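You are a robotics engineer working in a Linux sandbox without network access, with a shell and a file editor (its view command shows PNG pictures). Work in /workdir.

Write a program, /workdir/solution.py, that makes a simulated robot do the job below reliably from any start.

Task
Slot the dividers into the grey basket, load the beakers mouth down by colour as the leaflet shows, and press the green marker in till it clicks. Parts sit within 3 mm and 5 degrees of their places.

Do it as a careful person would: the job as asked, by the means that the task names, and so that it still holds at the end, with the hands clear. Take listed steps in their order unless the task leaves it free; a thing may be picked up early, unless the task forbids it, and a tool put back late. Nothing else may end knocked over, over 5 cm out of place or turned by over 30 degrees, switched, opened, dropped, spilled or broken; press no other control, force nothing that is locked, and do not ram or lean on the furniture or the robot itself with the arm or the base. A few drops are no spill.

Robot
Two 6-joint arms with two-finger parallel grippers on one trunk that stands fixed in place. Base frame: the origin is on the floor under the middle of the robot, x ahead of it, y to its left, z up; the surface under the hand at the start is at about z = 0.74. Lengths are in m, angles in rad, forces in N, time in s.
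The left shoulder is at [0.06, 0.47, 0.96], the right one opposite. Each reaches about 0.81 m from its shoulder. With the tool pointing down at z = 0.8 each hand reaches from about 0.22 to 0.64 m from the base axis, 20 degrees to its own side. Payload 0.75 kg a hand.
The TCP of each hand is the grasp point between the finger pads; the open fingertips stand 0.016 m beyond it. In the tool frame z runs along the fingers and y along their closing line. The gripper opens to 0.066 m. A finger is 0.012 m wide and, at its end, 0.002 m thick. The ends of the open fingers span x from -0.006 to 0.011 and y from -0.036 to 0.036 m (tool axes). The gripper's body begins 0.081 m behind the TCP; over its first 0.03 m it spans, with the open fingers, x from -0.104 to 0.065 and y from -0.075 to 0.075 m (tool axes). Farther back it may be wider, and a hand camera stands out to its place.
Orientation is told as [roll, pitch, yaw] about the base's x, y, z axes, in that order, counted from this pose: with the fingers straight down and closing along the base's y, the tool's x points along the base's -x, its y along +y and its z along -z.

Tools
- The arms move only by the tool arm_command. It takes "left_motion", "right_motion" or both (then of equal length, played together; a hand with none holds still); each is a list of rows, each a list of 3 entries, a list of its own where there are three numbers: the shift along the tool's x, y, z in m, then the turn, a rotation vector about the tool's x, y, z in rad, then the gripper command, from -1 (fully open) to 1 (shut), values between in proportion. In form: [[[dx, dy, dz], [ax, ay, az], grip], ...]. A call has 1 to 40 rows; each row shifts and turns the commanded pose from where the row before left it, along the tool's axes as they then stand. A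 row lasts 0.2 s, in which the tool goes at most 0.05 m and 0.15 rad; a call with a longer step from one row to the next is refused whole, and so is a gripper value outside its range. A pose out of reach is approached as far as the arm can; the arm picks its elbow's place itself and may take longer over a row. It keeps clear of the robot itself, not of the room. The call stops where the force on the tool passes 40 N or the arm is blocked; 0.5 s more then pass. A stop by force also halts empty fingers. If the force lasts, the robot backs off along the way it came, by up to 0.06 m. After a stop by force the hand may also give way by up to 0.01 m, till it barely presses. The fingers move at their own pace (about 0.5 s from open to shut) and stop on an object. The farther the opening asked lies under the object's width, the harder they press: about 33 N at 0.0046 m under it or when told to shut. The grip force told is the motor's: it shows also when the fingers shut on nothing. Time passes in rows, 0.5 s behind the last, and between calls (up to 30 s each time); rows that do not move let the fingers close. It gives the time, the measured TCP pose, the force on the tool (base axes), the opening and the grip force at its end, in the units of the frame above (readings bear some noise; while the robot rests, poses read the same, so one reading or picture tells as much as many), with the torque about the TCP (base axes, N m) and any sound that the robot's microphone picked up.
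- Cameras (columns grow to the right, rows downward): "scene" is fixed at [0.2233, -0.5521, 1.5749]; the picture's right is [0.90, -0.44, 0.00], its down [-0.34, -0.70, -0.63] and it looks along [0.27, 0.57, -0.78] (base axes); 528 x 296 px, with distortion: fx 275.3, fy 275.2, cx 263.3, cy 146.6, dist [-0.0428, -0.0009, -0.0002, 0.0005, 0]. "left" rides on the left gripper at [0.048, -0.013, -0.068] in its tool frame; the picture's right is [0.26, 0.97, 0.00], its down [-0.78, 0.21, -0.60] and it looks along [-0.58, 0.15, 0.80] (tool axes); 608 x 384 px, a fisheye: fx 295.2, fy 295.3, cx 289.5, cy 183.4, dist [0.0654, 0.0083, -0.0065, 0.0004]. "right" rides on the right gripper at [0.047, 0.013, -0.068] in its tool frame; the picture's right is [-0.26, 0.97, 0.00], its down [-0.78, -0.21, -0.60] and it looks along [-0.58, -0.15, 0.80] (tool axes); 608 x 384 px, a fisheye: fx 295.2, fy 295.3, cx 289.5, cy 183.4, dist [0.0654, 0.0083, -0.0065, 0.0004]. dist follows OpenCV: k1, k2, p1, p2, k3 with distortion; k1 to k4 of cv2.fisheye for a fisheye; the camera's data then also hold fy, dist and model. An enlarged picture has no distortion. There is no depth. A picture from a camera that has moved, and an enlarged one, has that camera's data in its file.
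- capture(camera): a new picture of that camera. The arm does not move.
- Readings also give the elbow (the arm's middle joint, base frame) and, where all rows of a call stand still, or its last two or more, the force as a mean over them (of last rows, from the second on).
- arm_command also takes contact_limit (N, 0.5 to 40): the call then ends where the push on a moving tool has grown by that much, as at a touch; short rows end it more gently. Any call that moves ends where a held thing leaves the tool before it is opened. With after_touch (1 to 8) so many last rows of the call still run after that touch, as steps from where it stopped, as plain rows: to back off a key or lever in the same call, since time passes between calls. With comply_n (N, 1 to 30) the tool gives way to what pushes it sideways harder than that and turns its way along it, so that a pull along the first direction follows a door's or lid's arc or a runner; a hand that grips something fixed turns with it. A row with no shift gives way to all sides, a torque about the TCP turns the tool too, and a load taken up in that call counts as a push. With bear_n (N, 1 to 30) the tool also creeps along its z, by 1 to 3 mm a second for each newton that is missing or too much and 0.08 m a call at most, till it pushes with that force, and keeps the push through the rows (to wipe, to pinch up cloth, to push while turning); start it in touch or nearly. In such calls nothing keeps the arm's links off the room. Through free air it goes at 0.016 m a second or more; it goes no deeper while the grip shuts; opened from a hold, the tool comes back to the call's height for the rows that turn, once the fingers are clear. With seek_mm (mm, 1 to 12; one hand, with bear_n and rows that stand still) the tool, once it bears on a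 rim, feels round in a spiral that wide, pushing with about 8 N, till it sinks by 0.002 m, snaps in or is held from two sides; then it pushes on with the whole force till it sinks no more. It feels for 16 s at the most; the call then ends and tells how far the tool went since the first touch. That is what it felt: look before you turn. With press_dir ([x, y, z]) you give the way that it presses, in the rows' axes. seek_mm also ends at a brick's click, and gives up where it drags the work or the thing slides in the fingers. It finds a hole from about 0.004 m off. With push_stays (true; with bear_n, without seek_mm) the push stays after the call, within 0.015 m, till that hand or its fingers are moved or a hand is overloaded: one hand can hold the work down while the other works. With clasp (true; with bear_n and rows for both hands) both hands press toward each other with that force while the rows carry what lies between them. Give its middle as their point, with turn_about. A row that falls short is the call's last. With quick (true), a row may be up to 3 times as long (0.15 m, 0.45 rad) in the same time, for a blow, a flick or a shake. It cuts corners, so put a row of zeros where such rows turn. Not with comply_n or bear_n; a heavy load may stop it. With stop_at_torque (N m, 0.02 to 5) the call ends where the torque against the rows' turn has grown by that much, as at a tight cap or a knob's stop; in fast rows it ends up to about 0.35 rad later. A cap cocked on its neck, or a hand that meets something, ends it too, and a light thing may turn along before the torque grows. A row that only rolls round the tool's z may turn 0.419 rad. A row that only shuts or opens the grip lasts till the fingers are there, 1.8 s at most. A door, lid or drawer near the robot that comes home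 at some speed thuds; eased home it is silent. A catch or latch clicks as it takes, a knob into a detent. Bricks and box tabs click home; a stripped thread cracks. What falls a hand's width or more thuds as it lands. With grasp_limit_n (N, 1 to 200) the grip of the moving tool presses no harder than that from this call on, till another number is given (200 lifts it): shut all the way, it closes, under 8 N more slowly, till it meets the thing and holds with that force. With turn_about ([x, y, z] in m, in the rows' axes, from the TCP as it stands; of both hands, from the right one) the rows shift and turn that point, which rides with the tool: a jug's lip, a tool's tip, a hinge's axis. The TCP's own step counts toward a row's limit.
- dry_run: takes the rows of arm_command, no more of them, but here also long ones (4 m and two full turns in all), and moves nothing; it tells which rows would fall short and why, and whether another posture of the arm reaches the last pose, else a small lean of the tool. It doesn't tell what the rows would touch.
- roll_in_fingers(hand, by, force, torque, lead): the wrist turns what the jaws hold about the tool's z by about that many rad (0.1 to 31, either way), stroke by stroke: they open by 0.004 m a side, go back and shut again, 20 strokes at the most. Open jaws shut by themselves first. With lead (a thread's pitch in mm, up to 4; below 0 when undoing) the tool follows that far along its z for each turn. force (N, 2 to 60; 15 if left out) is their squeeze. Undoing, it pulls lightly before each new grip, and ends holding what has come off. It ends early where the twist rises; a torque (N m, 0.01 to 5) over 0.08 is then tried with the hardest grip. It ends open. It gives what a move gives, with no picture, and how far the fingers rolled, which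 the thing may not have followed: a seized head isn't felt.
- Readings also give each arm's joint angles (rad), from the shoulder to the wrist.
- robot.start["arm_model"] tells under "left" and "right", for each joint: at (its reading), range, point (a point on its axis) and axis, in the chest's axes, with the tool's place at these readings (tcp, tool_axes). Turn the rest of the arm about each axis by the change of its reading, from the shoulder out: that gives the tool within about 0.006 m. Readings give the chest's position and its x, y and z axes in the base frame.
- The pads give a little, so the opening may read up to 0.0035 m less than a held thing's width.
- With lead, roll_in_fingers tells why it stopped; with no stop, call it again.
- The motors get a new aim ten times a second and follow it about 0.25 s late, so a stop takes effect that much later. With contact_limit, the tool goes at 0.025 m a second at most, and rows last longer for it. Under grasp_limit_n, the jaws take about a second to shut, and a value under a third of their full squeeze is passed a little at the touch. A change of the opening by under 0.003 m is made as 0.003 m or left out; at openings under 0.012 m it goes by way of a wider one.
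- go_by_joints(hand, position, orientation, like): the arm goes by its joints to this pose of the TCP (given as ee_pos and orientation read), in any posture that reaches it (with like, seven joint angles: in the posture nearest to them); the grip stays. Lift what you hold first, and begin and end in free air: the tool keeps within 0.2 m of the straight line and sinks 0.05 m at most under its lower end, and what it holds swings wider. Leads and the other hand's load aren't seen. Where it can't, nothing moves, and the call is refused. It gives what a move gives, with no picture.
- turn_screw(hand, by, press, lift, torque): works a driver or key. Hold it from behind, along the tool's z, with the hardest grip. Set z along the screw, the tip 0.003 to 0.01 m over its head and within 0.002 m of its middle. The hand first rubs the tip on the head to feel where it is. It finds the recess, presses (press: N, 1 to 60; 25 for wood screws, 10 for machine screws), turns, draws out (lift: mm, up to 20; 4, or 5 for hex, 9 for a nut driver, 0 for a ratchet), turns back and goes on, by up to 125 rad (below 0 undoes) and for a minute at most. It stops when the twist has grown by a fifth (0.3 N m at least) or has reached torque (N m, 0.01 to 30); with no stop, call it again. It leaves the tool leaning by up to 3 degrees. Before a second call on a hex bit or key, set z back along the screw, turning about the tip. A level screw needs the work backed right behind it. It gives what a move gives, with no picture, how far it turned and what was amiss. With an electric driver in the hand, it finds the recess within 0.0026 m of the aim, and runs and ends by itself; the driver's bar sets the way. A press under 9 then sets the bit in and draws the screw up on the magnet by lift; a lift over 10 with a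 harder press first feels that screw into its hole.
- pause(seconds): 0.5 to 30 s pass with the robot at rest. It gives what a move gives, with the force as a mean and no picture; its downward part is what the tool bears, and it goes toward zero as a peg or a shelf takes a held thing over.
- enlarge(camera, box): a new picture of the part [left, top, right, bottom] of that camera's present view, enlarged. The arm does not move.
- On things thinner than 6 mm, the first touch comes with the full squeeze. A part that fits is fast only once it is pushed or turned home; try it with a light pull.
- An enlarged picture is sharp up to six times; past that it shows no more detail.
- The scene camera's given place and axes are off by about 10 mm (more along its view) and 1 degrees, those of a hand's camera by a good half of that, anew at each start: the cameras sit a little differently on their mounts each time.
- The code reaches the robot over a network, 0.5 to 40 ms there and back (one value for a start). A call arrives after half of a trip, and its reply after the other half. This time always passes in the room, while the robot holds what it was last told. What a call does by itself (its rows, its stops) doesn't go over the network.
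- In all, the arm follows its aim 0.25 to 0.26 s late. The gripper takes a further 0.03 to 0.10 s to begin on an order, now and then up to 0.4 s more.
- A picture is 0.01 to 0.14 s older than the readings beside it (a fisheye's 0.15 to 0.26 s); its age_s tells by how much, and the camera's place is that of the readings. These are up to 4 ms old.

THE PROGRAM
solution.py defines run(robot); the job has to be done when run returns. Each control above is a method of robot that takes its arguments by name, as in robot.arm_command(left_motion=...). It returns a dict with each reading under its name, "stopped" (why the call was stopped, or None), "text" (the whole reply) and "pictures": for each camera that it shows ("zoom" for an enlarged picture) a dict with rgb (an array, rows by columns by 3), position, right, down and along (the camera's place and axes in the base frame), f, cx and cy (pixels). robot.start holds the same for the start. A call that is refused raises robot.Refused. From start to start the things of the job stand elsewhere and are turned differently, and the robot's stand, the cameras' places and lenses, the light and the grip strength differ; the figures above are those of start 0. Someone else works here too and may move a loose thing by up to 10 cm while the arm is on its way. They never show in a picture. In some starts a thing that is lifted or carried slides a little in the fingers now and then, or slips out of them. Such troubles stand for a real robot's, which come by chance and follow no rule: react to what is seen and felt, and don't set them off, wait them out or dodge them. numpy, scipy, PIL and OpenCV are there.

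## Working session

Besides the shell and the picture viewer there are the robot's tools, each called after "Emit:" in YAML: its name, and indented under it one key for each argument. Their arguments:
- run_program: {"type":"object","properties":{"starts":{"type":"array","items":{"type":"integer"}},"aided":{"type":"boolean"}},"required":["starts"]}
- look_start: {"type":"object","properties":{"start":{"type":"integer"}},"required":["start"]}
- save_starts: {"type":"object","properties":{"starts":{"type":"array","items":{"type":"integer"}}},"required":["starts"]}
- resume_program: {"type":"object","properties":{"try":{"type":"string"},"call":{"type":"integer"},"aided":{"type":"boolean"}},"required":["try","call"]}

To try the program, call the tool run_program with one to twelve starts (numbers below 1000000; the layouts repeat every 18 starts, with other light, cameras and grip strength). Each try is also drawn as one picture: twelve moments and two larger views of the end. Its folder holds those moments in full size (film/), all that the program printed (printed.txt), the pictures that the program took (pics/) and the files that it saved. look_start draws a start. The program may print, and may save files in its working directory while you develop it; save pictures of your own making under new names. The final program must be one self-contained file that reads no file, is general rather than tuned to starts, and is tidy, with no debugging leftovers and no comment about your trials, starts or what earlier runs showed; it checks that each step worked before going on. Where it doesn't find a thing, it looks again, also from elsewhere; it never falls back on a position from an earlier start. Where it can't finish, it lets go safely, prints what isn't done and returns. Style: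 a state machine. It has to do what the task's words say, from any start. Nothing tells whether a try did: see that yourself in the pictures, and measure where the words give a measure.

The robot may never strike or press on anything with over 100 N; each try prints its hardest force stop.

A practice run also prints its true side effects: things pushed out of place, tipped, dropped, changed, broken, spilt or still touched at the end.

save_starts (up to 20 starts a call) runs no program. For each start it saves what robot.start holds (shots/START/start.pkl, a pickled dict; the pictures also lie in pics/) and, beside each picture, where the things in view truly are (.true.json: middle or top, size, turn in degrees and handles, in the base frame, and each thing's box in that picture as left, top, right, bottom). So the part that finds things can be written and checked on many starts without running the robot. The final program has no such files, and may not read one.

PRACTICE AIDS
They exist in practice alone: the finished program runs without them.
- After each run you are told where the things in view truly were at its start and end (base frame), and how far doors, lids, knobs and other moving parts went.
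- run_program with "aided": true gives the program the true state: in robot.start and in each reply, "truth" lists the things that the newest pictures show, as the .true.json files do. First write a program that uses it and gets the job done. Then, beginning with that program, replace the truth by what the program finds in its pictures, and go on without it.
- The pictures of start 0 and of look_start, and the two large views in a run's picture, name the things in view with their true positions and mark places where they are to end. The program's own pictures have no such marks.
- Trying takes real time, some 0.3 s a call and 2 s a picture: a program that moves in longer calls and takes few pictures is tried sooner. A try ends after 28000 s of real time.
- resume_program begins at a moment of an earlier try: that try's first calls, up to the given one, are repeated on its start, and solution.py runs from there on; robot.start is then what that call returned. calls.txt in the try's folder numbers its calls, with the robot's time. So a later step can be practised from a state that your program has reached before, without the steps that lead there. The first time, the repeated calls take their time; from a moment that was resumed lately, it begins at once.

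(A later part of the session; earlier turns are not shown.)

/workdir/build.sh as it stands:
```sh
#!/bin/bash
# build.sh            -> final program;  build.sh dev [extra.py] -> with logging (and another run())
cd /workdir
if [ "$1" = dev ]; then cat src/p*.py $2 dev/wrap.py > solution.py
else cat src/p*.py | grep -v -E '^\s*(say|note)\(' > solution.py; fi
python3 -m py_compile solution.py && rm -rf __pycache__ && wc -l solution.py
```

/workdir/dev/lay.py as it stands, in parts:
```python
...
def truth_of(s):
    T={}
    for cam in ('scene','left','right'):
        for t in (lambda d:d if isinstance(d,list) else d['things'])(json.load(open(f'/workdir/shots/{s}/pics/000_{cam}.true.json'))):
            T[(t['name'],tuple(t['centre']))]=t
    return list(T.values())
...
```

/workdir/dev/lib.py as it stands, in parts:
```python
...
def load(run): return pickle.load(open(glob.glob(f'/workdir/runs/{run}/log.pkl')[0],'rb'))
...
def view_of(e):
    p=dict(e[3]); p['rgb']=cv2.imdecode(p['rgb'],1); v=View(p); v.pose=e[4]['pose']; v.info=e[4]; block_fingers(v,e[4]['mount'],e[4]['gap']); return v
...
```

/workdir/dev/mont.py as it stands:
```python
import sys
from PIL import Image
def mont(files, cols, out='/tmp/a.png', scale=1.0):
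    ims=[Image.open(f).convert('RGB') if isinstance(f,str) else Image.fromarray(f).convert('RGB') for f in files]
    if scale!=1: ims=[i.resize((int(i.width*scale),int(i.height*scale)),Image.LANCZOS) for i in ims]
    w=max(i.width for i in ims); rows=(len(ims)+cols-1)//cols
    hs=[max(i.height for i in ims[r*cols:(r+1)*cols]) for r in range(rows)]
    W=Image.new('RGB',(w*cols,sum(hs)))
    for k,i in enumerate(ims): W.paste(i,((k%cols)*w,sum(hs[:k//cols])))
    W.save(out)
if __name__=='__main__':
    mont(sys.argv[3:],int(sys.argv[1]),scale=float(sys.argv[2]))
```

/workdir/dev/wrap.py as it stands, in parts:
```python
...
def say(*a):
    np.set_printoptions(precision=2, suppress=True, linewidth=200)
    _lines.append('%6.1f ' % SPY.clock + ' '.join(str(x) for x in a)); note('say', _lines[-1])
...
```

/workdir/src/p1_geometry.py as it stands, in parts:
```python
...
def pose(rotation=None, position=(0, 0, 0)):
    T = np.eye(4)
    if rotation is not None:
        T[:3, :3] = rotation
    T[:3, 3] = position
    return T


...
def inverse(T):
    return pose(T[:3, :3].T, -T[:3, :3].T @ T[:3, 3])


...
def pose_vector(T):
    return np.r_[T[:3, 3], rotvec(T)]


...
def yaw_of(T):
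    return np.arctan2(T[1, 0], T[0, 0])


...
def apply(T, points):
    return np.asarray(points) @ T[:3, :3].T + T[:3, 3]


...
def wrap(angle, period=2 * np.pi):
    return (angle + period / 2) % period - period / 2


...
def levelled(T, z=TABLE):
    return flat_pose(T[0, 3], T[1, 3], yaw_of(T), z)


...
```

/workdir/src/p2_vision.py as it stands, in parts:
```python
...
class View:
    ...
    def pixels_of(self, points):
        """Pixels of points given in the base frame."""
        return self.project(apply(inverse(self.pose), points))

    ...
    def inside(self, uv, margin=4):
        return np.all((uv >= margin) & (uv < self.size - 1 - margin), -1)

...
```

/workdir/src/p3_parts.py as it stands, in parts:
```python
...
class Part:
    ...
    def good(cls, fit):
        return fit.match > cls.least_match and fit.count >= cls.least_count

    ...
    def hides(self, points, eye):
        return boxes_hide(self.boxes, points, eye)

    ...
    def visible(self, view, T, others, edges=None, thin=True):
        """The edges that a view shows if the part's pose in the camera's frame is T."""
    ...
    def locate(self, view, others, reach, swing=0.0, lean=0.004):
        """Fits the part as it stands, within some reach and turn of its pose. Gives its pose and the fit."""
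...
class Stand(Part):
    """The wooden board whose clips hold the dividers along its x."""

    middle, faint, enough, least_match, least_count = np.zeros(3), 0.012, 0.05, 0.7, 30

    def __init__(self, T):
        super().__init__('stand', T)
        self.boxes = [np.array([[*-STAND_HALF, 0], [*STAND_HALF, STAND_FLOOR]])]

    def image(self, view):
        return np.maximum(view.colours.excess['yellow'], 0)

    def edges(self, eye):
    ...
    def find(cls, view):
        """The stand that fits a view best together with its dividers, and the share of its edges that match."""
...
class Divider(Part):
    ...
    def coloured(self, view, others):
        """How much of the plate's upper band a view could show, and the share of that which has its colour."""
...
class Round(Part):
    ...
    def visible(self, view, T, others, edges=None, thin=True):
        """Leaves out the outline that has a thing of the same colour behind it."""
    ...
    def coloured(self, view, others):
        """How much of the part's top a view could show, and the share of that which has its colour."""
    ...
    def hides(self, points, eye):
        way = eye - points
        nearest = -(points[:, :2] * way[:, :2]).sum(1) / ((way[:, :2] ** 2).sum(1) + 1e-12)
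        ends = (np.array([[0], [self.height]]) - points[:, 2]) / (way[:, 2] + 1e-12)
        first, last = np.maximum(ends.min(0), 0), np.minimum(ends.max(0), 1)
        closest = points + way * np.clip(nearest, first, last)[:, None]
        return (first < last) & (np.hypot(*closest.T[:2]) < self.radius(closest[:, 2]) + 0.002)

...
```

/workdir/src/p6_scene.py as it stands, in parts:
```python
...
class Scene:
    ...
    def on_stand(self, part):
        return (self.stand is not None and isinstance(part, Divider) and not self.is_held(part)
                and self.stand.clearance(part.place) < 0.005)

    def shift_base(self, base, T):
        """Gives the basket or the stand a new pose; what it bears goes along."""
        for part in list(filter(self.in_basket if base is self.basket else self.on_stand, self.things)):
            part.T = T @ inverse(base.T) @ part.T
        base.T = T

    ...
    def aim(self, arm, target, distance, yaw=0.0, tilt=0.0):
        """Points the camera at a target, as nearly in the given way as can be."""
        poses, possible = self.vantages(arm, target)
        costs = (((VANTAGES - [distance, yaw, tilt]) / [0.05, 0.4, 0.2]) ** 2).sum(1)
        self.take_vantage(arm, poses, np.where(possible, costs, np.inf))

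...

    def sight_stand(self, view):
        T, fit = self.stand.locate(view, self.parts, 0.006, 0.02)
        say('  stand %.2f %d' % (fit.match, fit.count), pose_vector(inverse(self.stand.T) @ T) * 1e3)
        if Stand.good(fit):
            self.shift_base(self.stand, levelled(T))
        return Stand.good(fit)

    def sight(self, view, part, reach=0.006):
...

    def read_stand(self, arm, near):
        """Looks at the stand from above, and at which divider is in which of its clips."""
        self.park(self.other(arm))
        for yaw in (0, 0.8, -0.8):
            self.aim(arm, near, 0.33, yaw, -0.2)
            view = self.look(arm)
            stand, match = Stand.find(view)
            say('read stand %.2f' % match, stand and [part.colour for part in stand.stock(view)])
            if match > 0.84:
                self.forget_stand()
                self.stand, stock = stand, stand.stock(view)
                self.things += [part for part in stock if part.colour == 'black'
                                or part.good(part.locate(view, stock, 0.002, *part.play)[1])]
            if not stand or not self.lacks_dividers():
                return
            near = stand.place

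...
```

```bash
cd /workdir && cat src/p7_job.py dev/wrap.py dev/lib.py dev/v.py dev/s.sh dev/t_s3.py
```

```text
# ----------------------------------------------------------------------------------------------
# The job
# ----------------------------------------------------------------------------------------------

HOVER = TALLEST + 0.035
ALONG_PADS = np.array([1, 0, 1, 0, 1, 0])
ACROSS_PADS = np.array([0, 1, 0, 1, 0, 1])
MOST_TROUBLES = 40
MOST_DRAGS = 6
MOST_CARRIES = 8


class State(enum.Enum):
    CALIBRATE = 'calibrate'
    SCAN = 'scan'
    CHOOSE = 'choose'
    PICK = 'pick'
    DRAG = 'drag'
    SLOT = 'slot'
    SET = 'set_down'
    PRESS = 'press'
    CHECK = 'check'
    INSPECT = 'inspect'
    RECOVER = 'recover'
    FINISH = 'finish'
    DONE = 'done'


CARRY = {Basket: State.DRAG, Divider: State.SLOT, Beaker: State.SET, Marker: State.PRESS}


class Job:
    """The state machine: each state is a method that gives the next state, and any trouble leads to RECOVER."""

    def __init__(self, robot):
        self.robot, self.scene = robot, Scene(robot)
        self.planner = Planner(self.scene)
        self.move, self.inspected, self.counts = None, False, collections.Counter()
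        self.last_seen = SCAN_SPOTS[0]

    def run(self):
        state = State.CALIBRATE
        while state is not State.DONE:
            say(state.name)
            try:
                state = getattr(self, state.value)()
            except (Trouble, self.robot.Refused) as trouble:
                say('TROUBLE', trouble)
                print(f'{state.name.lower()}: {trouble}')
                self.counts['troubles'] += 1
                if state is State.FINISH:
                    state = State.DONE
                else:
                    state = State.RECOVER if self.counts['troubles'] < MOST_TROUBLES else State.FINISH
        for seat in self.empty_seats():
            print(f'not done: a {seat.name} is not in its place')

    def seated(self, part):
        return not self.scene.is_held(part) and any(seat.holds(part, self.scene.basket) for seat in SEATS)

    def empty_seats(self):
        things = [part for part in self.scene.things if not self.scene.is_held(part)]
        return [seat for seat in SEATS if not any(seat.holds(part, self.scene.basket) for part in things)]

    # -- Finding and choosing -------------------------------------------------------------------

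    def calibrate(self):
        self.counts['calibrations'] += 1
        if self.counts['calibrations'] > 4:
            return State.FINISH
        self.scene.calibrate()
        return State.SCAN

    def scan(self):
        self.counts['scans'] += 1
        self.scene.scan(self.last_seen, (0.0, 0.8, -0.8, 1.4)[(self.counts['scans'] - 1) % 4])
        return State.CHOOSE

    def choose(self):
        scene, empty = self.scene, self.empty_seats()
        before_marker = len(empty) == 1 and not scene.is_held(self.move.part)
        if (not empty or before_marker) and not self.inspected:
            return State.INSPECT
        if not empty:
            return State.FINISH
        name, holder = empty[0].name, next((arm for arm in scene.arms if arm.holds), None)
        seats = [seat for seat in empty if seat.name == name]
        parts = [part for part in scene.named(name) if not self.seated(part)]
        if len(parts) < len(seats) and self.counts['scans'] < 4 and not holder:
            return State.SCAN
        self.counts['scans'] = 0
        self.move = self.planner.move_on(holder, empty) if holder else None
        if self.move:
            return CARRY[type(self.move.part)]
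        stage = [seat for seat in empty if ('divider' in seat.name) == ('divider' in name)]
        if self.counts['drags'] < MOST_DRAGS:
            self.move = self.planner.basket_move(stage, 1.0 if self.counts['drags'] < 3 else 2.0)
        if parts and not holder and not self.move:
            self.move = self.planner.next_move(parts, seats)
        if not self.move or self.counts[name] > MOST_CARRIES * sum(seat.name == name for seat in SEATS):
            return State.FINISH
        say('move', self.move.arm.side, self.move.part.name, 'from', self.move.start[:3, 3] * 1e3, 'to', self.move.end[:3, 3] * 1e3, 'seat' if self.move.seat else '', 'tilt %.2f' % np.arcsin(self.move.grasp[0, 2]))
        return State.PICK

    # -- Taking ---------------------------------------------------------------------------------

    def confirm(self, arm, part):
        """Looks at a part from above it, and tells whether it is about where it was."""
        scene = self.scene
        view = scene.look(arm)
        if part is scene.basket or scene.in_basket(part):
            if not scene.sight_basket(view):
                scene.find_basket(arm)
                return False
        elif scene.on_stand(part) and not scene.sight_stand(view):
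            scene.forget_stand()
            return False
        scene.review(view)
        if isinstance(part, Divider):
            there = part.coloured(view, scene.parts)[1] > 0.6
        else:
            there = part in scene.things and scene.sight(scene.look(arm, part.corners(0.012)), part) or part is scene.basket
        if not there and part in scene.things:
            scene.things.remove(part)
        return there

    def pick(self):
        scene, move = self.scene, self.move
        arm, part, planned = move.arm, move.part, move.part.T
        self.last_seen = part.place
        self.counts[part.name] += 1
        scene.park(scene.other(arm))
        arm.set_gap(move.opening)
        goal = move.start @ move.grasp
        scene.travel(arm, goal, HOVER - apply(goal, PINCH)[2])
        if not self.confirm(arm, part) or self.seated(part):
            return State.CHOOSE
        pinch = apply(goal, PINCH)
        way = apply(part.T @ inverse(planned), pinch) - pinch
        if np.linalg.norm(way) > 0.008:
            return State.CHOOSE
        start = shift(way) @ about(pinch, turn(yaw_of(part.T @ inverse(planned)))) @ move.start
        goal = start @ move.grasp
        arm.hoist(goal, 0.03)
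        arm.settle(arm.above(goal, 0.03), level=0.002, height=0.006, tries=3)
        arm.hoist(goal, 0, 0.01)
        if not arm.settle(goal) and np.linalg.norm(arm.miss(goal)[:3]) > 0.005:
            raise Trouble(f'the {arm.side} hand cannot get round the {part.name}')
        arm.set_gap(0, part.squeeze)
        say('  gap', arm.gap * 1e3, arm.miss(goal) * 1e3)
        if not max(move.width - 0.005, 0.0012) < arm.gap < move.width + 0.004:
            raise Trouble(f'the {arm.side} hand has missed the {part.name}')
        if part is not scene.basket:
            miss = pose_vector(inverse(arm.tool) @ goal)
            arm.bear(part, arm.tool @ small_pose(miss * ALONG_PADS) @ inverse(move.grasp))
            part.origin, self.inspected = start, False
            arm.hoist(goal, 0.025, 0.007, free=False)
        return CARRY[type(part)]

    # -- Carrying and putting -------------------------------------------------------------------

    def drag(self):
        """Slides the basket, which the hand holds by a wall, to where its seats are in better reach."""
        scene, move = self.scene, self.move
        arm, grasp = move.arm, inverse(scene.basket.T) @ move.arm.tool
        self.counts['drags'] += 1
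        try:
            arm.line(move.end @ grasp, 0.004, free=False)
            arm.relax()
        finally:
            scene.shift_base(scene.basket, levelled(arm.tool @ inverse(grasp)))
        arm.set_gap(move.opening)
        scene.find_basket(arm)
        return State.CHOOSE

    def goal(self):
        """The tool's pose that has the held part at its destination."""
        move = self.move
        move.end = self.planner.berth(move.arm, self.scene.basket.T @ move.seat.T if move.seat else move.end, move.end)
        if move.end is None:
            raise Trouble(f'the {move.part.name} cannot be put down as it is held')
        return move.end @ inverse(move.arm.hold)

    def feet(self):
        return apply(self.move.arm.hold, self.move.part.feet)

    def look_down(self):
        """A picture from the carrying hand, by which the basket is placed anew."""
        view = self.scene.look(self.move.arm)
        if self.move.seat and not self.scene.sight_basket(view):
            raise Trouble('the basket is not where it was')
        return view

    def bring(self):
        """Carries the part to above its destination."""
        scene, arm = self.scene, self.move.arm
        scene.park(scene.other(arm))
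        goal = self.goal()
        scene.travel(arm, goal, TALLEST + 0.02 - apply(goal, self.feet())[:, 2].min())
        return self.look_down()

    def measure_load(self, view):
        if not self.scene.sight_load(view, self.move.arm, ALONG_PADS + ACROSS_PADS):
            raise Trouble(f'the {self.move.part.name} is not to be made out in the hand')

    def come_to(self, height, level):
        """Brings the part's feet to some height straight above their place."""
        arm, goal = self.move.arm, self.goal()
        arm.line(arm.above(goal, arm.tool[2, 3] - goal[2, 3]))
        arm.hoist(goal, height, 0.01)
        arm.settle(arm.above(goal, height), self.feet(), level)

    def let_go(self):
        arm, part = self.move.arm, self.move.part
        arm.relax()
        arm.set_gap(part.opening)
        part.T = self.move.end
        return State.CHECK

    def side_view(self):
        """A picture of the part and the basket from the hand that does not carry."""
        scene = self.scene
        view = scene.look(scene.other(self.move.arm), np.vstack([self.move.part.corners(0.01), scene.basket.corners()]))
        if not scene.sight_basket(view, move=False):
            raise Trouble('the basket is not where it was')
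        return view

    def watch(self):
        """Measures how the divider has slid or tipped in the fingers; gives the height of its higher end over its place."""
        arm = self.move.arm
        if not self.scene.sight_load(self.side_view(), arm, ALONG_PADS):
            raise Trouble('the divider is not to be made out in the hand')
        heights = apply(inverse(self.move.end) @ arm.load.T, arm.load.feet)
        say('  feet', heights.ravel() * 1e3)
        return heights[:, 2].max()

    def slot(self):
        """Slots the divider into its grooves, with the other hand's camera watching from the side."""
        scene, arm = self.scene, self.move.arm
        entry = RIM - FLOOR + 0.005
        self.bring()
        scene.aim_across(scene.other(arm), self.move.end @ shift(0.045 * UP), 0.6)
        self.watch()
        for _ in range(4):
            self.come_to(entry + 0.002, 0.0015)
            view = self.look_down()
            self.watch()
            say('  own', scene.sight_load(view, arm, 0))
            goal, middle = self.goal(), self.feet().mean(0)
            arm.settle(arm.above(goal, entry), self.feet(), 0.0005)
            arm.lower(arm.above(goal, entry - 0.018), middle, 0.005)
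            say('  in', arm.miss(goal, middle) * 1e3)
            if self.watch() < entry - 0.014:
                arm.lower(goal, middle)
                arm.push(goal, 4.0, middle)
                say('  down', arm.miss(goal, middle) * 1e3)
                if self.watch() < 0.0015:
                    return self.let_go()
            arm.hoist(goal, entry + 0.012, 0.007, free=False)
            self.watch()
        raise Trouble('the divider does not go into its grooves')

    def set_down(self):
        """Stands the beaker in its cell, or on the table for the other hand."""
        scene, move, arm = self.scene, self.move, self.move.arm
        view = self.bring()
        self.measure_load(view)
        scene.review(view)
        if any(other.clearance(apply(move.end, move.part.middle)) < 0.03 for other in scene.things
               if isinstance(other, Round) and other is not move.part):
            raise Trouble('something stands where the beaker is to go')
        self.come_to(0.06, 0.002)
        self.measure_load(self.look_down())
        self.come_to(0.006, 0.0008)
        goal, foot = arm.above(self.goal(), 0), self.feet()[0]
        arm.lower(goal, foot, 0.004, 0.0003, 0.003)
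        say('  down', arm.miss(goal, foot) * 1e3)
        if arm.miss(goal, foot)[2] < -0.012:
            raise Trouble('the beaker does not get down to the floor')
        return self.let_go()

    def press(self):
        """Sets the marker's pin in the socket and presses till it clicks."""
        scene, arm, marker = self.scene, self.move.arm, self.move.part
        self.bring()
        self.measure_load(scene.look(arm, marker.corners(0.012)))
        for _ in range(3):
            self.come_to(PIN_LENGTH + 0.006, 0.0015)
            self.look_down()
            self.measure_load(scene.look(arm, marker.corners(0.012)))
            goal, pin = self.goal(), self.feet()[0]
            arm.settle(arm.above(goal, PIN_LENGTH + 0.003), [pin], 0.0005)
            arm.lower(arm.above(goal, 0.005), pin, 0.003, most=0.006)
            say('  in', arm.miss(goal, pin) * 1e3)
            if -arm.miss(goal, pin)[2] < PIN_LENGTH - 0.0015:
                arm.sounds.clear()
                for force in (10, 16, 21, 26, 31, 35):
                    arm.push(arm.above(goal, 0.002), force, apply(arm.hold, marker.middle))
                    say('  push', force, arm.miss(goal, pin) * 1e3, arm.reply[arm.side + '_ft_force'])
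                    if arm.sounds:
                        marker.clicked = True
                        return self.let_go()
                arm.relax()
            arm.hoist(goal, PIN_LENGTH + 0.012, 0.005, free=False)
        raise Trouble('the marker does not click')

    # -- Checking -------------------------------------------------------------------------------

    def check(self):
        """Draws the hand back and looks where the part has come to rest."""
        scene, arm, part = self.scene, self.move.arm, self.move.part
        self.last_seen, part.relayed = part.place, True
        arm.hoist(arm.tool, HOVER - apply(arm.tool, PINCH)[2], 0.01)
        if isinstance(part, Divider):
            view = self.side_view()
            part.T, fit = part.locate_held(view, scene.parts, 0.0006)
            say('  seated %.2f %d' % (fit.match, fit.count))
            note('part', part.name, part.T, part.T, view.pose)
            if not part.good(fit):
                scene.things.remove(part)
        else:
            self.confirm(arm, part)
        say('placed', part.name, self.move.seat and np.array(self.move.seat.error(part, scene.basket)) * 1e3, self.seated(part))
        return State.CHOOSE

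    def inspect(self):
        """Looks over the whole load from both sides."""
        scene = self.scene
        for arm in scene.arms:
            view = scene.find_basket(arm)
            scene.review(view)
            for part in list(filter(scene.in_basket, scene.things)):
                if isinstance(part, Beaker) and part.coloured(view, scene.parts)[0] > 0.9:
                    scene.sight(view, part)
        self.inspected = True
        return State.CHOOSE

    def recover(self):
        """Gets the hands clear, and looks again at what a hand had to do with."""
        scene = self.scene
        for arm in scene.arms:
            arm.wait()
            if arm.load and not arm.holds:
                self.last_seen = arm.load.place
                scene.things.remove(arm.load)
                arm.load = None
            if not arm.load and arm.grip == 1:
                arm.set_gap(min(arm.gap + 0.016, OPEN_GAP))
            scene.rise(arm)
        if scene.basket_home is None:
            return State.CALIBRATE
        scene.review(scene.find_basket(next(arm for arm in scene.arms if not arm.load)))
        return State.CHOOSE

    def finish(self):
        """Puts back what a hand still holds, and takes both hands away."""
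        scene = self.scene
        for arm in scene.arms:
            if arm.holds:
                goal = arm.load.origin @ inverse(arm.hold)
                scene.park(scene.other(arm))
                scene.travel(arm, goal, 0.02)
                arm.settle(arm.above(goal, 0.02))
                arm.lower(arm.above(goal, 0))
                arm.relax()
                arm.set_gap(arm.load.opening)
        for arm in scene.arms:
            scene.park(arm)
        return State.DONE


def run(robot):
    Job(robot).run()


# ---- development only: log of everything ----
import pickle, traceback, time as _time, sys as _sys
LOG = []
def note(*a):
    LOG.append(('note',) + a)
_look = Arm.look
def _logged_look(self, box=None):
    v = _look(self, box)
    LOG.append(('view', self.side, _sys._getframe(1).f_code.co_name + '/' + _sys._getframe(2).f_code.co_name, SPY.picture, dict(pose=v.pose.copy(), mount=self.mount.copy(), gap=self.gap, q=self.q.copy(), tool=self.tool, clock=self.reply['clock']), SPY.truth))
    return v
Arm.look = _logged_look
class Spy:
    def __init__(s, robot):
        s.robot, s.start, s.Refused = robot, robot.start, robot.Refused
        s.truth = robot.start.get('truth'); s.picture = None; s.clock = 0; s.known = {}
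    def __getattr__(s, name):
        f = getattr(s.robot, name)
        def call(**kw):
            if s.clock > 2600: raise RuntimeError('too long')
            r = f(**kw)
            if r.get('pictures'):
                s.picture = dict(list(r['pictures'].values())[0]); s.truth = r.get('truth')
                s.picture['rgb'] = cv2.imencode('.png', s.picture['rgb'])[1]
            else:
                s.clock = r.get('clock', s.clock)
                LOG.append(('call', name, {k: (v if 'motion' not in k else len(v)) for k, v in kw.items()}, {k: v for k, v in r.items() if k not in ('pictures', 'truth')}))
                extra = [l for l in r['text'].split('\n') if l.split(':')[0].split('_')[0].split(' ')[0] not in ('clock', 'left', 'right', 'chest') or 'short' in l]
                if extra or r.get('stopped'): say('  [%s %s]' % (list(kw)[0][:5], ' | '.join(extra)[:200]))
            return r
        return call
_lines = []
def say(*a):
    np.set_printoptions(precision=2, suppress=True, linewidth=200)
    _lines.append('%6.1f ' % SPY.clock + ' '.join(str(x) for x in a)); note('say', _lines[-1])
_run = run
def run(robot):
    global SPY
    SPY = Spy(robot); t0 = _time.time()
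    try:
        _run(SPY)
    except Exception:
        say(traceback.format_exc()); print(traceback.format_exc()[-600:])
    finally:
        say('wall %.0f' % (_time.time() - t0))
        LOG.append(('start', {k: v for k, v in robot.start.items() if k != 'pictures'}))
        pickle.dump(LOG, open('log.pkl', 'wb')); open('say.txt', 'w').write('\n'.join(_lines) + '\n')
import sys, pickle, glob, time
sys.path.insert(0,'/workdir/dev')
for _f in sorted(glob.glob('/workdir/src/p*.py')): exec(compile(open(_f).read(), _f, 'exec'))
from mont import mont
np.set_printoptions(precision=2,suppress=True,linewidth=170)
def load(run): return pickle.load(open(glob.glob(f'/workdir/runs/{run}/log.pkl')[0],'rb'))
def rpose(r,h): return pose(Rotation.from_euler('xyz', r[h + '_orientation']).as_matrix() @ TOOL_DOWN, r[h + '_ee_pos'])
def true_basket(t):
    T=flat_pose(*t['centre'][:2],np.radians(t['yaw'])); return T@shift(0,0.013,0)
def draw(view, edges, T, im=None, col=(0,255,0), s=1):
    if im is None:
        im=view.rgb.copy(); im[view.blocked>0]=im[view.blocked>0]*0.7+np.array([40,0,40])
        if s!=1: im=cv2.resize(im,None,fx=s,fy=s,interpolation=cv2.INTER_CUBIC)
    uv=view.project(apply(T,edges.point))
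    for u in uv[view.inside(uv,1)]:
        u=np.round((u+0.5)*s-0.5).astype(int); im[u[1],u[0]]=col
        if s>1: im[u[1]:u[1]+2,u[0]:u[0]+2]=col
    return im
CAMERA_MOUNT = {'left': pose(rot([-0.54395, -0.4188, 1.26416]), [0.0474, -0.0126, -0.0678]),
                'right': pose(rot([-0.44819, -0.5825, 1.75955]), [0.0474, 0.0126, -0.0678])}
def last(s='*'): return sorted(glob.glob(f'/workdir/runs/*_start{s}'))[-1].split('/')[-1]
def view_of(e):
    p=dict(e[3]); p['rgb']=cv2.imdecode(p['rgb'],1); v=View(p); v.pose=e[4]['pose']; v.info=e[4]; block_fingers(v,e[4]['mount'],e[4]['gap']); return v
def fits_of(log):
    out=[];v=None
    for e in log:
        if e[0]=='view': v=e
        if e[0]=='note' and e[1]=='part': out.append((v,)+e[2:])
    return out
def make(name,T):
    return Divider(name.split()[0],T) if 'divider' in name else Marker(T) if 'marker' in name else Beaker(name.split()[0],T)
def bright(im,g=0.6): return np.uint8(255*(im/255.)**g)
import os
def say(*a):
    if os.environ.get('V'): print(*a)
def note(*a): pass
# v.py run t1 t2 ... : pictures at these times with the fits made in them
from lib import *
log=load(sys.argv[1]); V=[e for e in log if e[0]=='view']; F=fits_of(log); ims=[]
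for a in sys.argv[2:]:
    t=float(a); e=min(V,key=lambda e:abs(e[4]['clock']-t)); v=view_of(e); im=bright(v.rgb,0.65).copy()
    for f in F:
        if f[0] is e:
            p=make(f[1],f[3]); v2=v; T=inverse(f[4] if len(f)>4 else v.pose)@p.T
            for u in v.project(apply(T,p.visible(v,T,[]).point)): im[int(u[1]+.5):int(u[1]+2.5),int(u[0]+.5):int(u[0]+2.5)]=(255,0,255) if 'red' not in p.name else (0,255,255)
    cv2.putText(im,'%s %.1f'%(e[1],e[4]['clock']),(4,16),0,0.55,(0,255,0),2); ims.append(im)
mont(ims,3 if len(ims)!=4 else 2,scale=float(os.environ.get('S',0.9)))
#!/bin/bash
# s.sh run from to : compact say.txt between two times
awk -v a=${2:-0} -v b=${3:-99999} '$1+0>=a && $1+0<=b' /workdir/runs/$1/say.txt | grep -v -E "${4:-calibrate (left|right)|found }" | sed -E 's/ +/ /g; s/\[ /[/g; s/ \]/]/g' | cut -c1-130
from lib import *
log=load('014_start0'); V=[e for e in log if e[0]=='view']; ims=[]
for t in (149.1,153.8):
    v=view_of(min(V,key=lambda e:abs(e[4]['clock']-t)))
    st=Stand(flat_pose(0.539,0.383,np.radians(-78))); st.T=st.locate(v,[],0.002)[0]; k=st.stock(v); T,f=st.locate(v,k,0.002)
    ed=st.visible(v,f.T,k); uv,n,sg=edge_frames(v,ed,f.T); off,s=find_steps(st.image(v),uv,n,sg,1.5,st.enough)
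    v.rgb=np.uint8(np.clip(st.image(v)*900,0,255))[...,None].repeat(3,2); good=(abs(off)<0.8)&(s>st.faint)
    im=draw(v,ed[good],f.T,s=3); draw(v,ed[~good],f.T,im,(255,0,0),s=3); ims.append(im[:640,450:1300])
mont(ims,2)
```

```bash
cd /workdir && cat dev/t_s.py dev/t_s2.py dev/t_scan.py dev/lay.py; ls runs
```

```text
from lib import *
from lay import truth_of
S6=np.array([1e3]*3+[57.3]*3)
ims=[]
for run in ('012_start0','012_start15','011_start12'):
    log=load(run); s=int(run.split('start')[1]); tr=sorted([t for t in truth_of(s) if ' divider' in t['name']],key=lambda t:t['centre'][0])
    V=[e for e in log if e[0]=='view' and e[2].startswith('run/') and e[1]=='left'][:3]
    for e in V:
        v=view_of(e); t0=time.time(); best=None
        for T in Stand.candidates(v):
            for q in (0,np.pi/2):
                st=Stand(T@pose(rot(q*UP))); W,f=st.locate(v,[],0.016,0.08); st.T=W
                if best is None or f.match>best[1].match: best=(st,f)
        if not best: print(run,'none'); continue
        st,f=best; c=np.mean([t['centre'] for t in tr],0); print(run,'stand %.2f %d'%(f.match,f.count),(st.place-c)[:2]*1e3,'%.1f'%np.degrees(wrap(yaw_of(st.T)-np.radians(tr[0]['yaw']),np.pi)),'%.1fs'%(time.time()-t0))
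        im=draw(v,st.visible(v,f.T,[]),f.T,s=2,col=(255,0,0)); found=[]
        for T in sorted(st.slots(),key=lambda T:np.linalg.norm(T[:3,3]-v.pose[:3,3])):
            R=[]
            for col in ('black','white'):
                d=Divider(col,T); W,f=d.locate(v,found,0.005,0.012,0.04); d.T=W; R.append((d,f,d.coloured(v,f.T,found)))
            d,f,_=max(R,key=lambda r:r[1].match*r[2]); t=min(tr,key=lambda t:np.linalg.norm(t['centre'][:2]-d.place[:2]))
            print('   ',['%.2f %d %.2f'%(r[1].match,r[1].count,r[2]) for r in R],t['name'][4:11],pose_vector(inverse(T)@d.T)*S6)
            draw(v,d.visible(v,f.T,found),f.T,im,s=2); found.append(d)
        u=np.int32(v.pixels_of(st.place)*2); ims.append(bright(im[max(0,u[1]-200):u[1]+200,max(0,u[0]-240):u[0]+240]))
mont(ims,3)
from lib import *
log=load('013_start0'); V=[e for e in log if e[0]=='view']
ims=[]
for t in (148.7,155.2,165.4,196.2,447.7,357.2):
    e=min(V,key=lambda e:abs(e[4]['clock']-t)); v=view_of(e); tr={'centre':[0.538,0.3815]}; print([x for x in e[5] if 'stand' in x['name']])
    st=Stand(flat_pose(tr['centre'][0]+0.003,tr['centre'][1],np.radians(-78))); st.T,f=st.locate(v,[],0.012,0.04); print(tr,'%.2f'%f.match)
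    im=draw(v,st.visible(v,f.T,[]),f.T,col=(255,0,0)); 
    for u in v.project(apply(f.T,st.visible(v,f.T,[]).point)): cv2.circle(im,tuple(np.int32(u+.5).tolist()),1,(255,0,0),-1)
    ims.append(im)
mont(ims,3)
from lib import *
for run in sys.argv[1:]:
    log=load(run); V=[e for e in log if e[0]=='view' and e[2].startswith('run/')]
    sc=Scene.__new__(Scene); sc.arms=[]; sc.things=[]; sc.stand=None
    tr={(t['name'],tuple(t['centre'])):t for e in V[:7] for t in e[5]}.values()
    sc.basket=Basket(true_basket([t for t in tr if 'basket' in t['name']][0]))
    out=[]
    for e in V[:7]:
        t0=time.time(); sc.review(view_of(e)); out.append('%d(%.1fs)'%(len(sc.things),time.time()-t0))
    err=[min([np.linalg.norm(t['centre'][:2]-p.place[:2]) for t in tr if t['name']==p.name]+[1])*1e3 for p in sc.things]
    print(run,*out,np.round(err))
from lib import *
import json
def truth_of(s):
    T={}
    for cam in ('scene','left','right'):
        for t in (lambda d:d if isinstance(d,list) else d['things'])(json.load(open(f'/workdir/shots/{s}/pics/000_{cam}.true.json'))):
            T[(t['name'],tuple(t['centre']))]=t
    return list(T.values())
if __name__=='__main__':
  ims=[]
  for s in range(18):
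    im=np.full((200,330,3),255,np.uint8); k=260
    P=lambda p:(int(175-p[1]*k),int(215-p[0]*k))
    for sg in (1,-1):
        cv2.circle(im,P((0.06,0.47*sg)),int(0.6*k),(200,200,200),1); cv2.circle(im,P((0.06,0.47*sg)),int(0.665*k),(230,200,200),1)
    for t in truth_of(s):
        n=t['name']; c=t['centre']
        col=(255,0,0) if 'red' in n else (0,0,255) if 'blue' in n else (220,180,0) if 'yellow' in n else (0,160,0) if 'green' in n else (0,0,0) if 'black' in n else (140,140,140)
        if n.endswith('beaker'): cv2.circle(im,P(c),int(0.0285*k),col,-1); continue
        T=flat_pose(c[0],c[1],np.radians(t['yaw'])); a,b=np.array(t['size'][:2])/2
        cv2.polylines(im,[np.int32([P(p) for p in apply(T,[[a,b,0],[a,-b,0],[-a,-b,0],[-a,b,0]])])],True,col,1)
        if 'basket' in n: cv2.circle(im,P(apply(T,[0,-0.11,0])),3,(0,160,0),-1)
    cv2.putText(im,str(s),(3,15),0,0.5,(0,0,0)); ims.append(im)
  mont(ims,4)
002_start9
003_start1
003_start10
003_start13
003_start15
003_start19
003_start2
003_start22
003_start27
003_start3
003_start4
003_start5
003_start7
004_start13
005_start13
006_start12
006_start17
006_start26
006_start34
007_start3
008_start3
009_start12
010_start3
011_start12
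012_start0
012_start10
012_start15
012_start17
012_start4
012_start9
013_start0
014_start0
```

```bash
cd /workdir && cat > dev/ed.py <<'EOF'
def sub(f,a,b,n=1):
    f='/workdir/src/'+[x for x in __import__('os').listdir('/workdir/src') if x.startswith(f)][0]
    s=open(f).read(); assert s.count(a)>=1,('missing',a[:60]); assert n!=1 or s.count(a)==1,('many',a[:60]); open(f,'w').write(s.replace(a,b))
EOF
cat > /tmp/e.py <<'EOF'
import sys; sys.path.insert(0,'/workdir/dev')
from ed import sub
sub('p3','''    def stock(self, view):''','''    def visible(self, view, T, others, edges=None, thin=True):
        """Leaves out the outline that shows as a mere sliver beside a divider."""
        edges = super().visible(view, T, others, edges, thin)
        for other in others:
            if isinstance(other, Divider):
                into = inverse(other.T) @ view.pose
                edges = edges[~other.hides(apply(into @ T, edges.point - 0.006 * edges.bright * -1), into[:3, 3])]
        return edges

    def stock(self, view):'''.replace('- 0.006 * edges.bright * -1','+ 0.006 * edges.bright'))
sub('p3','''                stand.T = stand.locate(view, [], 0.002)[0]
                stock = stand.stock(view)
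                T, fit = stand.locate(view, stock, 0.002)
''','''                stand.T = levelled(stand.locate(view, [], 0.002)[0])
                stand.T = levelled(stand.locate(view, stand.stock(view), 0.008, 0.02)[0])
                stock = stand.stock(view)
                T, fit = stand.locate(view, stock, 0.002)
''')
EOF
python3 /tmp/e.py
cat > dev/t_s4.py <<'EOF'
from lib import *
from lay import truth_of
for run in sys.argv[1:]:
    log=load(run); s=int(run.split('start')[1])%18
    V=[e for e in log if e[0]=='view' and e[1]=='left']; n=0
    tr=[t for t in truth_of(s) if ' divider' in t['name']]; c=np.mean([t['centre'] for t in tr],0)
    for e in V:
        if e[3].get('model')!='fisheye' or not any(k in e[2] for k in ('run/','read_stand','scan')): continue
        v=view_of(e); u=v.pixels_of(c)
        if not v.inside(u,40) or np.linalg.norm(v.pose[:3,3]-c)>0.5: continue
        t0=time.time(); st,m=Stand.find(v); n+=1
        print(run,'%.0f'%e[4]['clock'],e[2][-10:],'d %.2f'%np.linalg.norm(v.pose[:3,3]-c),'m %.2f'%m,st and (apply(inverse(st.T),c)[:2]*1e3).round(1),st and '%.1f'%np.degrees(wrap(yaw_of(st.T)-np.radians(tr[0]['yaw']),np.pi)),st and ''.join(d.colour[0] for d in st.stock(v)),'%.1fs'%(time.time()-t0))
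        if n>=6: break
EOF
cd dev && python3 t_s4.py 011_start12 012_start0 012_start10 012_start15 012_start17 012_start4 012_start9 013_start0 014_start0
```

```text
011_start12 107 run/run d 0.34 m 1.00 [-1.7  1.5] -0.2 bwbw 2.7s
011_start12 110 run/run d 0.42 m 0.93 [-2.9  3.2] -0.2 bwbw 2.6s
011_start12 117 run/run d 0.20 m 0.90 [-1.1  1.1] -0.2 bwbw 2.0s
011_start12 120 run/run d 0.15 m 0.68 [ 0.2 -1.1] -0.3 b 2.0s
011_start12 125 run/run d 0.13 m 0.95 [-25.    1.1] -0.3 b 1.9s
011_start12 130 run/run d 0.22 m 0.00 None None None 2.1s
012_start0 121 run/run d 0.39 m 0.96 [-3.4 -0. ] 0.1 bwbw 2.5s
012_start0 124 run/run d 0.49 m 0.92 [-1.4  0.8] -0.1 bwbw 2.6s
012_start0 127 run/run d 0.41 m 0.98 [-2.4  0.7] 0.1 bwbw 2.6s
012_start15 136 run/run d 0.41 m 0.96 [-3.1 -2. ] 0.6 bwbw 2.5s
012_start15 142 run/run d 0.43 m 0.99 [-4.  -3.5] 0.5 bwbw 2.6s
013_start0 149 look/scan d 0.48 m 0.97 [-0.3  2.8] 0.1 bwbw 2.7s
013_start0 155 read_stand d 0.27 m 1.00 [-2.5 -0.8] 0.0 bwbw 2.4s
013_start0 165 read_stand d 0.28 m 0.95 [-2.   0.3] 0.0 bwbw 2.4s
013_start0 170 look/scan d 0.36 m 0.95 [-2.7 -1.4] -0.1 bwbw 2.5s
013_start0 173 look/scan d 0.46 m 0.97 [-1.6  1.4] 0.1 bwbw 2.7s
013_start0 177 look/scan d 0.45 m 0.69 [-2.4 -0.7] 0.2 bw 2.4s
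014_start0 149 read_stand d 0.31 m 0.92 [-2.6 -0. ] 0.0 bwbw 2.5s
014_start0 154 read_stand d 0.31 m 0.95 [-2.5 -0.6] 0.1 wbbw 2.7s
014_start0 161 read_stand d 0.31 m 0.95 [-2.4  0.1] 0.0 bwbw 2.7s
014_start0 166 look/scan d 0.48 m 0.94 [-1.1  1.3] 0.0 bwbw 2.8s
014_start0 172 read_stand d 0.31 m 0.94 [-2.5 -0.1] 0.0 bwbw 2.4s
014_start0 177 read_stand d 0.31 m 0.96 [-2.5 -0.4] 0.0 wbbw 2.7s
```

```bash
cd /workdir && ./build.sh dev
```

```text
2368 solution.py
```

Emit:
run_program:
  starts: [0]
  aided: true

```text
start 0: the program ran to its end; ended at 547 s after 318 calls; force stops 0; side effects: none; picture: runs/015_start0/film.png
truly, at the start (base frame, m): grey beaker basket middle [0.461, 0.056, 0.766], turned -72.0 degrees; long black divider middle [0.462, 0.365, 0.768], turned -78.0 degrees; short white divider middle [0.512, 0.376, 0.768], turned 102.0 degrees; long black divider middle [0.563, 0.387, 0.768], turned -78.0 degrees; short white divider middle [0.614, 0.398, 0.768], turned 102.0 degrees; blue beaker middle [0.329, -0.161, 0.784], turned 108.0 degrees; blue beaker middle [0.449, -0.258, 0.784], turned 92.0 degrees; blue beaker middle [0.608, -0.335, 0.784], turned 83.0 degrees; yellow beaker middle [0.31, -0.247, 0.784], turned 84.0 degrees; yellow beaker middle [0.465, -0.341, 0.784], turned 103.0 degrees; yellow beaker middle [0.584, -0.146, 0.784], turned 106.0 degrees; red beaker middle [0.322, -0.337, 0.784], turned 83.0 degrees; red beaker middle [0.418, -0.144, 0.784], turned 76.0 degrees; red beaker middle [0.576, -0.234, 0.784], turned 90.0 degrees; green marker middle [0.349, 0.337, 0.756], turned -118.0 degrees; marker block middle [0.349, 0.337, 0.747], turned -118.0 degrees
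truly, at the end (base frame, m): grey beaker basket middle [0.448, 0.072, 0.766], turned -72.0 degrees; long black divider middle [0.462, 0.365, 0.768], turned -78.0 degrees; short white divider middle [0.512, 0.376, 0.768], turned 102.0 degrees; long black divider middle [0.563, 0.387, 0.768], turned -78.0 degrees; short white divider middle [0.614, 0.398, 0.768], turned 102.0 degrees; blue beaker middle [0.329, -0.161, 0.784], turned 108.0 degrees; blue beaker middle [0.449, -0.258, 0.784], turned 92.0 degrees; blue beaker middle [0.608, -0.335, 0.784], turned 83.0 degrees; yellow beaker middle [0.31, -0.247, 0.784], turned 84.0 degrees; yellow beaker middle [0.465, -0.341, 0.784], turned 103.0 degrees; yellow beaker middle [0.584, -0.146, 0.784], turned 106.0 degrees; red beaker middle [0.322, -0.337, 0.784], turned 83.0 degrees; red beaker middle [0.418, -0.144, 0.784], turned 76.0 degrees; red beaker middle [0.576, -0.234, 0.784], turned 90.0 degrees; green marker middle [0.349, 0.337, 0.756], turned -118.0 degrees; marker block middle [0.349, 0.337, 0.747], turned -118.0 degrees
not done: a black divider is not in its place
not done: a black divider is not in its place
not done: a white divider is not in its place
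not done: a white divider is not in its place
not done: a blue beaker is not in its place
not done: a blue beaker is not in its place
not done: a blue beaker is not in its place
not done: a yellow beaker is not in its place
not done: a yellow beaker is not in its place
not done: a yellow beaker is not in its place
not done: a red beaker is not in its place
not done: a red beaker is not in its place
not done: a red beaker is not in its place
not done: a green marker is not in its place
```

```bash
cd /workdir && dev/s.sh 015_start0 120 330 | head -90
```

```text
 122.6 SCAN
 125.5 sight red beaker 1.00 164 [1. 1.] [-1.28 0.16 0. 0. 0. 0.] True
 125.5 sight yellow beaker 1.00 160 [1. 1.] [-0.95 -1.96 0. 0. 0. 0.01] True
 125.5 sight blue beaker 0.89 142 [1. 1.] [-0.09 -1.24 0. 0. 0. -0.] True
 125.5 sight yellow beaker 0.98 136 [0.96 1.] [0.34 -1.64 0. 0. 0. -0.] True
 125.5 sight red beaker 1.00 160 [1. 1.] [-0.63 -0.94 0. 0. 0. -0.] True
 125.5 sight red beaker 0.47 67 [1. 1.] [16.29 1.43 0. 0. 0. 0.01] False
 125.5 sight blue beaker 0.34 45 [1. 1.] [12.33 -1.11 0. 0. 0. -0.] False
 125.5 sight red beaker 1.00 156 [1. 1.] [0.37 0.75 0. 0. 0. 0.01] True
 125.5 sight blue beaker 0.96 121 [1. 1.] [-2.79 1.62 0. 0. 0. 0.01] True
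 125.5 sight yellow beaker 1.00 156 [1. 1.] [-0.5 0.52 0. 0. 0. -0.01] True
 125.5 stand 0.00
 132.7 stand 0.00
 136.3 sight green marker 0.78 97 [1. 0.97] [1.12 0.48 0. 0. 0. -0.] True
 136.3 stand 0.00
 142.7 sight blue beaker 0.42 49 [1. 1.] [17.15 6.16 0. 0. 0. -0.] False
 142.7 sight blue beaker 0.86 116 [1. 1.] [-2.33 0.22 0. 0. 0. 0.] True
 142.7 stand 0.84
 152.5 read stand 0.91 ['black', 'white', 'black', 'white']
 152.5 CHOOSE
 152.5 move left basket from [472.55 62.19 740.] to [456.99 77.74 740.] tilt 0.00
 152.5 PICK
 163.2 basket left 0.81 634 [0.68 -0.38 0.39 -2.55 -2.61 -0.25]
 163.2 sight blue beaker 0.00 0 [0.83 0.92] [-0. 0. 0. 0. 0. -0.] False
 163.2 sight red beaker 0.94 30 [0. 0.] [-2.37 -0.52 0. 0. 0. 0.] False
 163.2 sight red beaker 0.00 0 [0. 0.] [-0. 0. 0. 0. 0. -0.] False
 163.2 sight red beaker 0.00 0 [0. 0.] [-0. 0. 0. 0. 0. -0.] False
 165.7 settle 0 [0.26 0.92 -1.41]
 167.2 settle 0 [-0.28 -0.73 -1.63]
 168.2 gap 6.7 [-0.27 -0.93 -1.13 -2.05 1.34 -2.94]
 168.2 DRAG
 177.8 basket left 0.86 911 [-0.72 1.09 -0.14 -2.69 -2.18 1.31]
 177.8 CHOOSE
 177.8 move left black divider from [561.58 389.17 746.] to [492.65 88.5 746.] seat tilt 0.05
 177.8 PICK
 185.0 stand 0.78 18 [1.29 -0. -0.05 0.05 -0.12 1.83]
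 185.0 CHOOSE
 185.0 SCAN
 191.4 stand 0.95
 196.8 read stand 0.91 ['black', 'white', 'black', 'white']
 196.8 CHOOSE
 196.8 move left black divider from [562.04 389.08 746.] to [492.65 88.5 746.] seat tilt 0.05
 196.8 PICK
 206.5 stand 0.85 17 [1.99 0. -0.08 0.02 -0.19 0.62]
 206.5 CHOOSE
 206.5 SCAN
 213.2 stand 0.96
 218.5 read stand 0.92 ['black', 'white', 'black', 'white']
 218.5 CHOOSE
 218.5 move left black divider from [562.29 389.74 746.] to [492.65 88.5 746.] seat tilt 0.05
 218.5 PICK
 228.1 stand 0.86 19 [1.22 1.2 -0.05 0.02 -0.12 0.75]
 228.1 CHOOSE
 228.1 SCAN
 234.8 stand 0.96
 240.1 read stand 0.93 ['black', 'white', 'black', 'white']
 240.1 CHOOSE
 240.1 move left black divider from [561.94 389.4 746.] to [492.65 88.5 746.] seat tilt 0.05
 240.1 PICK
 249.7 stand 0.81 17 [1.24 -0. -0.05 0.05 -0.12 1.75]
 249.7 CHOOSE
 249.7 SCAN
 256.2 stand 0.96
 261.5 read stand 0.91 ['black', 'white', 'black', 'white']
 261.5 CHOOSE
 261.5 move left black divider from [562.5 389.32 746.] to [492.65 88.5 746.] seat tilt 0.05
 261.5 PICK
 271.3 stand 0.86 18 [1.62 -0. -0.06 0.03 -0.15 1.17]
 271.3 CHOOSE
 271.3 SCAN
 277.8 stand 0.95
 283.1 read stand 0.93 ['black', 'white', 'black', 'white']
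 283.1 CHOOSE
 283.1 move left black divider from [562.56 389.47 746.] to [492.65 88.5 746.] seat tilt 0.05
 283.1 PICK
 292.9 stand 0.83 19 [1.29 0. -0.05 0.02 -0.12 0.59]
 292.9 CHOOSE
 292.9 SCAN
 299.4 stand 0.98
 305.0 read stand 0.96 ['black', 'white', 'black', 'white']
 305.0 CHOOSE
 305.0 move left black divider from [561.91 389.48 746.] to [492.65 88.5 746.] seat tilt 0.05
 305.0 PICK
 314.8 stand 0.82 18 [1.65 0. -0.06 0.05 -0.15 1.86]
 314.8 CHOOSE
 314.8 SCAN
 321.3 stand 0.97
 326.8 read stand 0.94 ['black', 'white', 'black', 'white']
 326.8 CHOOSE
 326.8 move left black divider from [561.8 389.41 746.] to [492.65 88.5 746.] seat tilt 0.05
```

```bash
cd /workdir/dev && S=1.0 python3 v.py 015_start0 185 152.5 196.8 206.5
```

```text
(no output)
```

View /tmp/a.png

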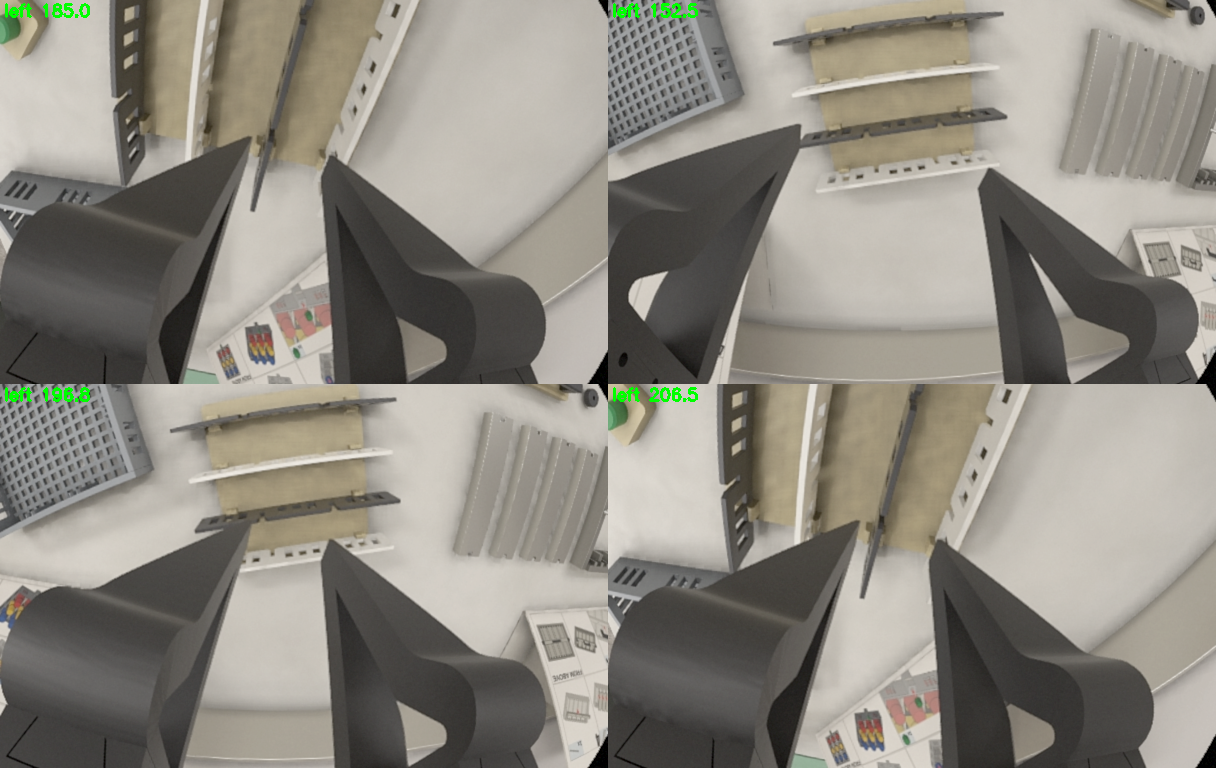

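```bash
cd /workdir && cat > /tmp/e.py <<'EOF'
import sys; sys.path.insert(0,'/workdir/dev')
from ed import sub
sub('p6','''    def sight_stand(self, view):
        T, fit = self.stand.locate(view, self.parts, 0.006, 0.02)
        say('  stand %.2f %d' % (fit.match, fit.count), pose_vector(inverse(self.stand.T) @ T) * 1e3)
        if Stand.good(fit):
            self.shift_base(self.stand, levelled(T))
        return Stand.good(fit)
''','''    def stand_has_moved(self, view):
        """Whether a view misses the stand's outline where it should show enough of it."""
        fit = self.stand.locate(view, self.parts, 0.004)[1]
        say('  stand %.2f %d' % (fit.match, fit.count), pose_vector(inverse(self.stand.T) @ view.pose @ fit.T) * 1e3)
        return fit.match < 0.45 and len(self.stand.visible(view, fit.T, self.parts)) >= 12
''')
sub('p7','''        elif scene.on_stand(part) and not scene.sight_stand(view):
''','''        elif scene.on_stand(part) and scene.stand_has_moved(view):
''')
sub('p3','''    middle, faint, enough, least_match, least_count = np.zeros(3), 0.012, 0.05, 0.7, 30
''','''    middle, faint, enough = np.zeros(3), 0.012, 0.05
''')
sub('p7','''            there = part.coloured(view, scene.parts)[1] > 0.6
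''','''            there = part.coloured(view, scene.parts)[1] > 0.6
            say('  coloured', np.array(part.coloured(view, scene.parts)))
''')
sub('p6','''self.aim(arm, near, 0.33, yaw, -0.2)''','''self.aim(arm, near, 0.36, yaw, -0.2)''')
EOF
python3 /tmp/e.py; ./build.sh dev
```

```text
2368 solution.py
```

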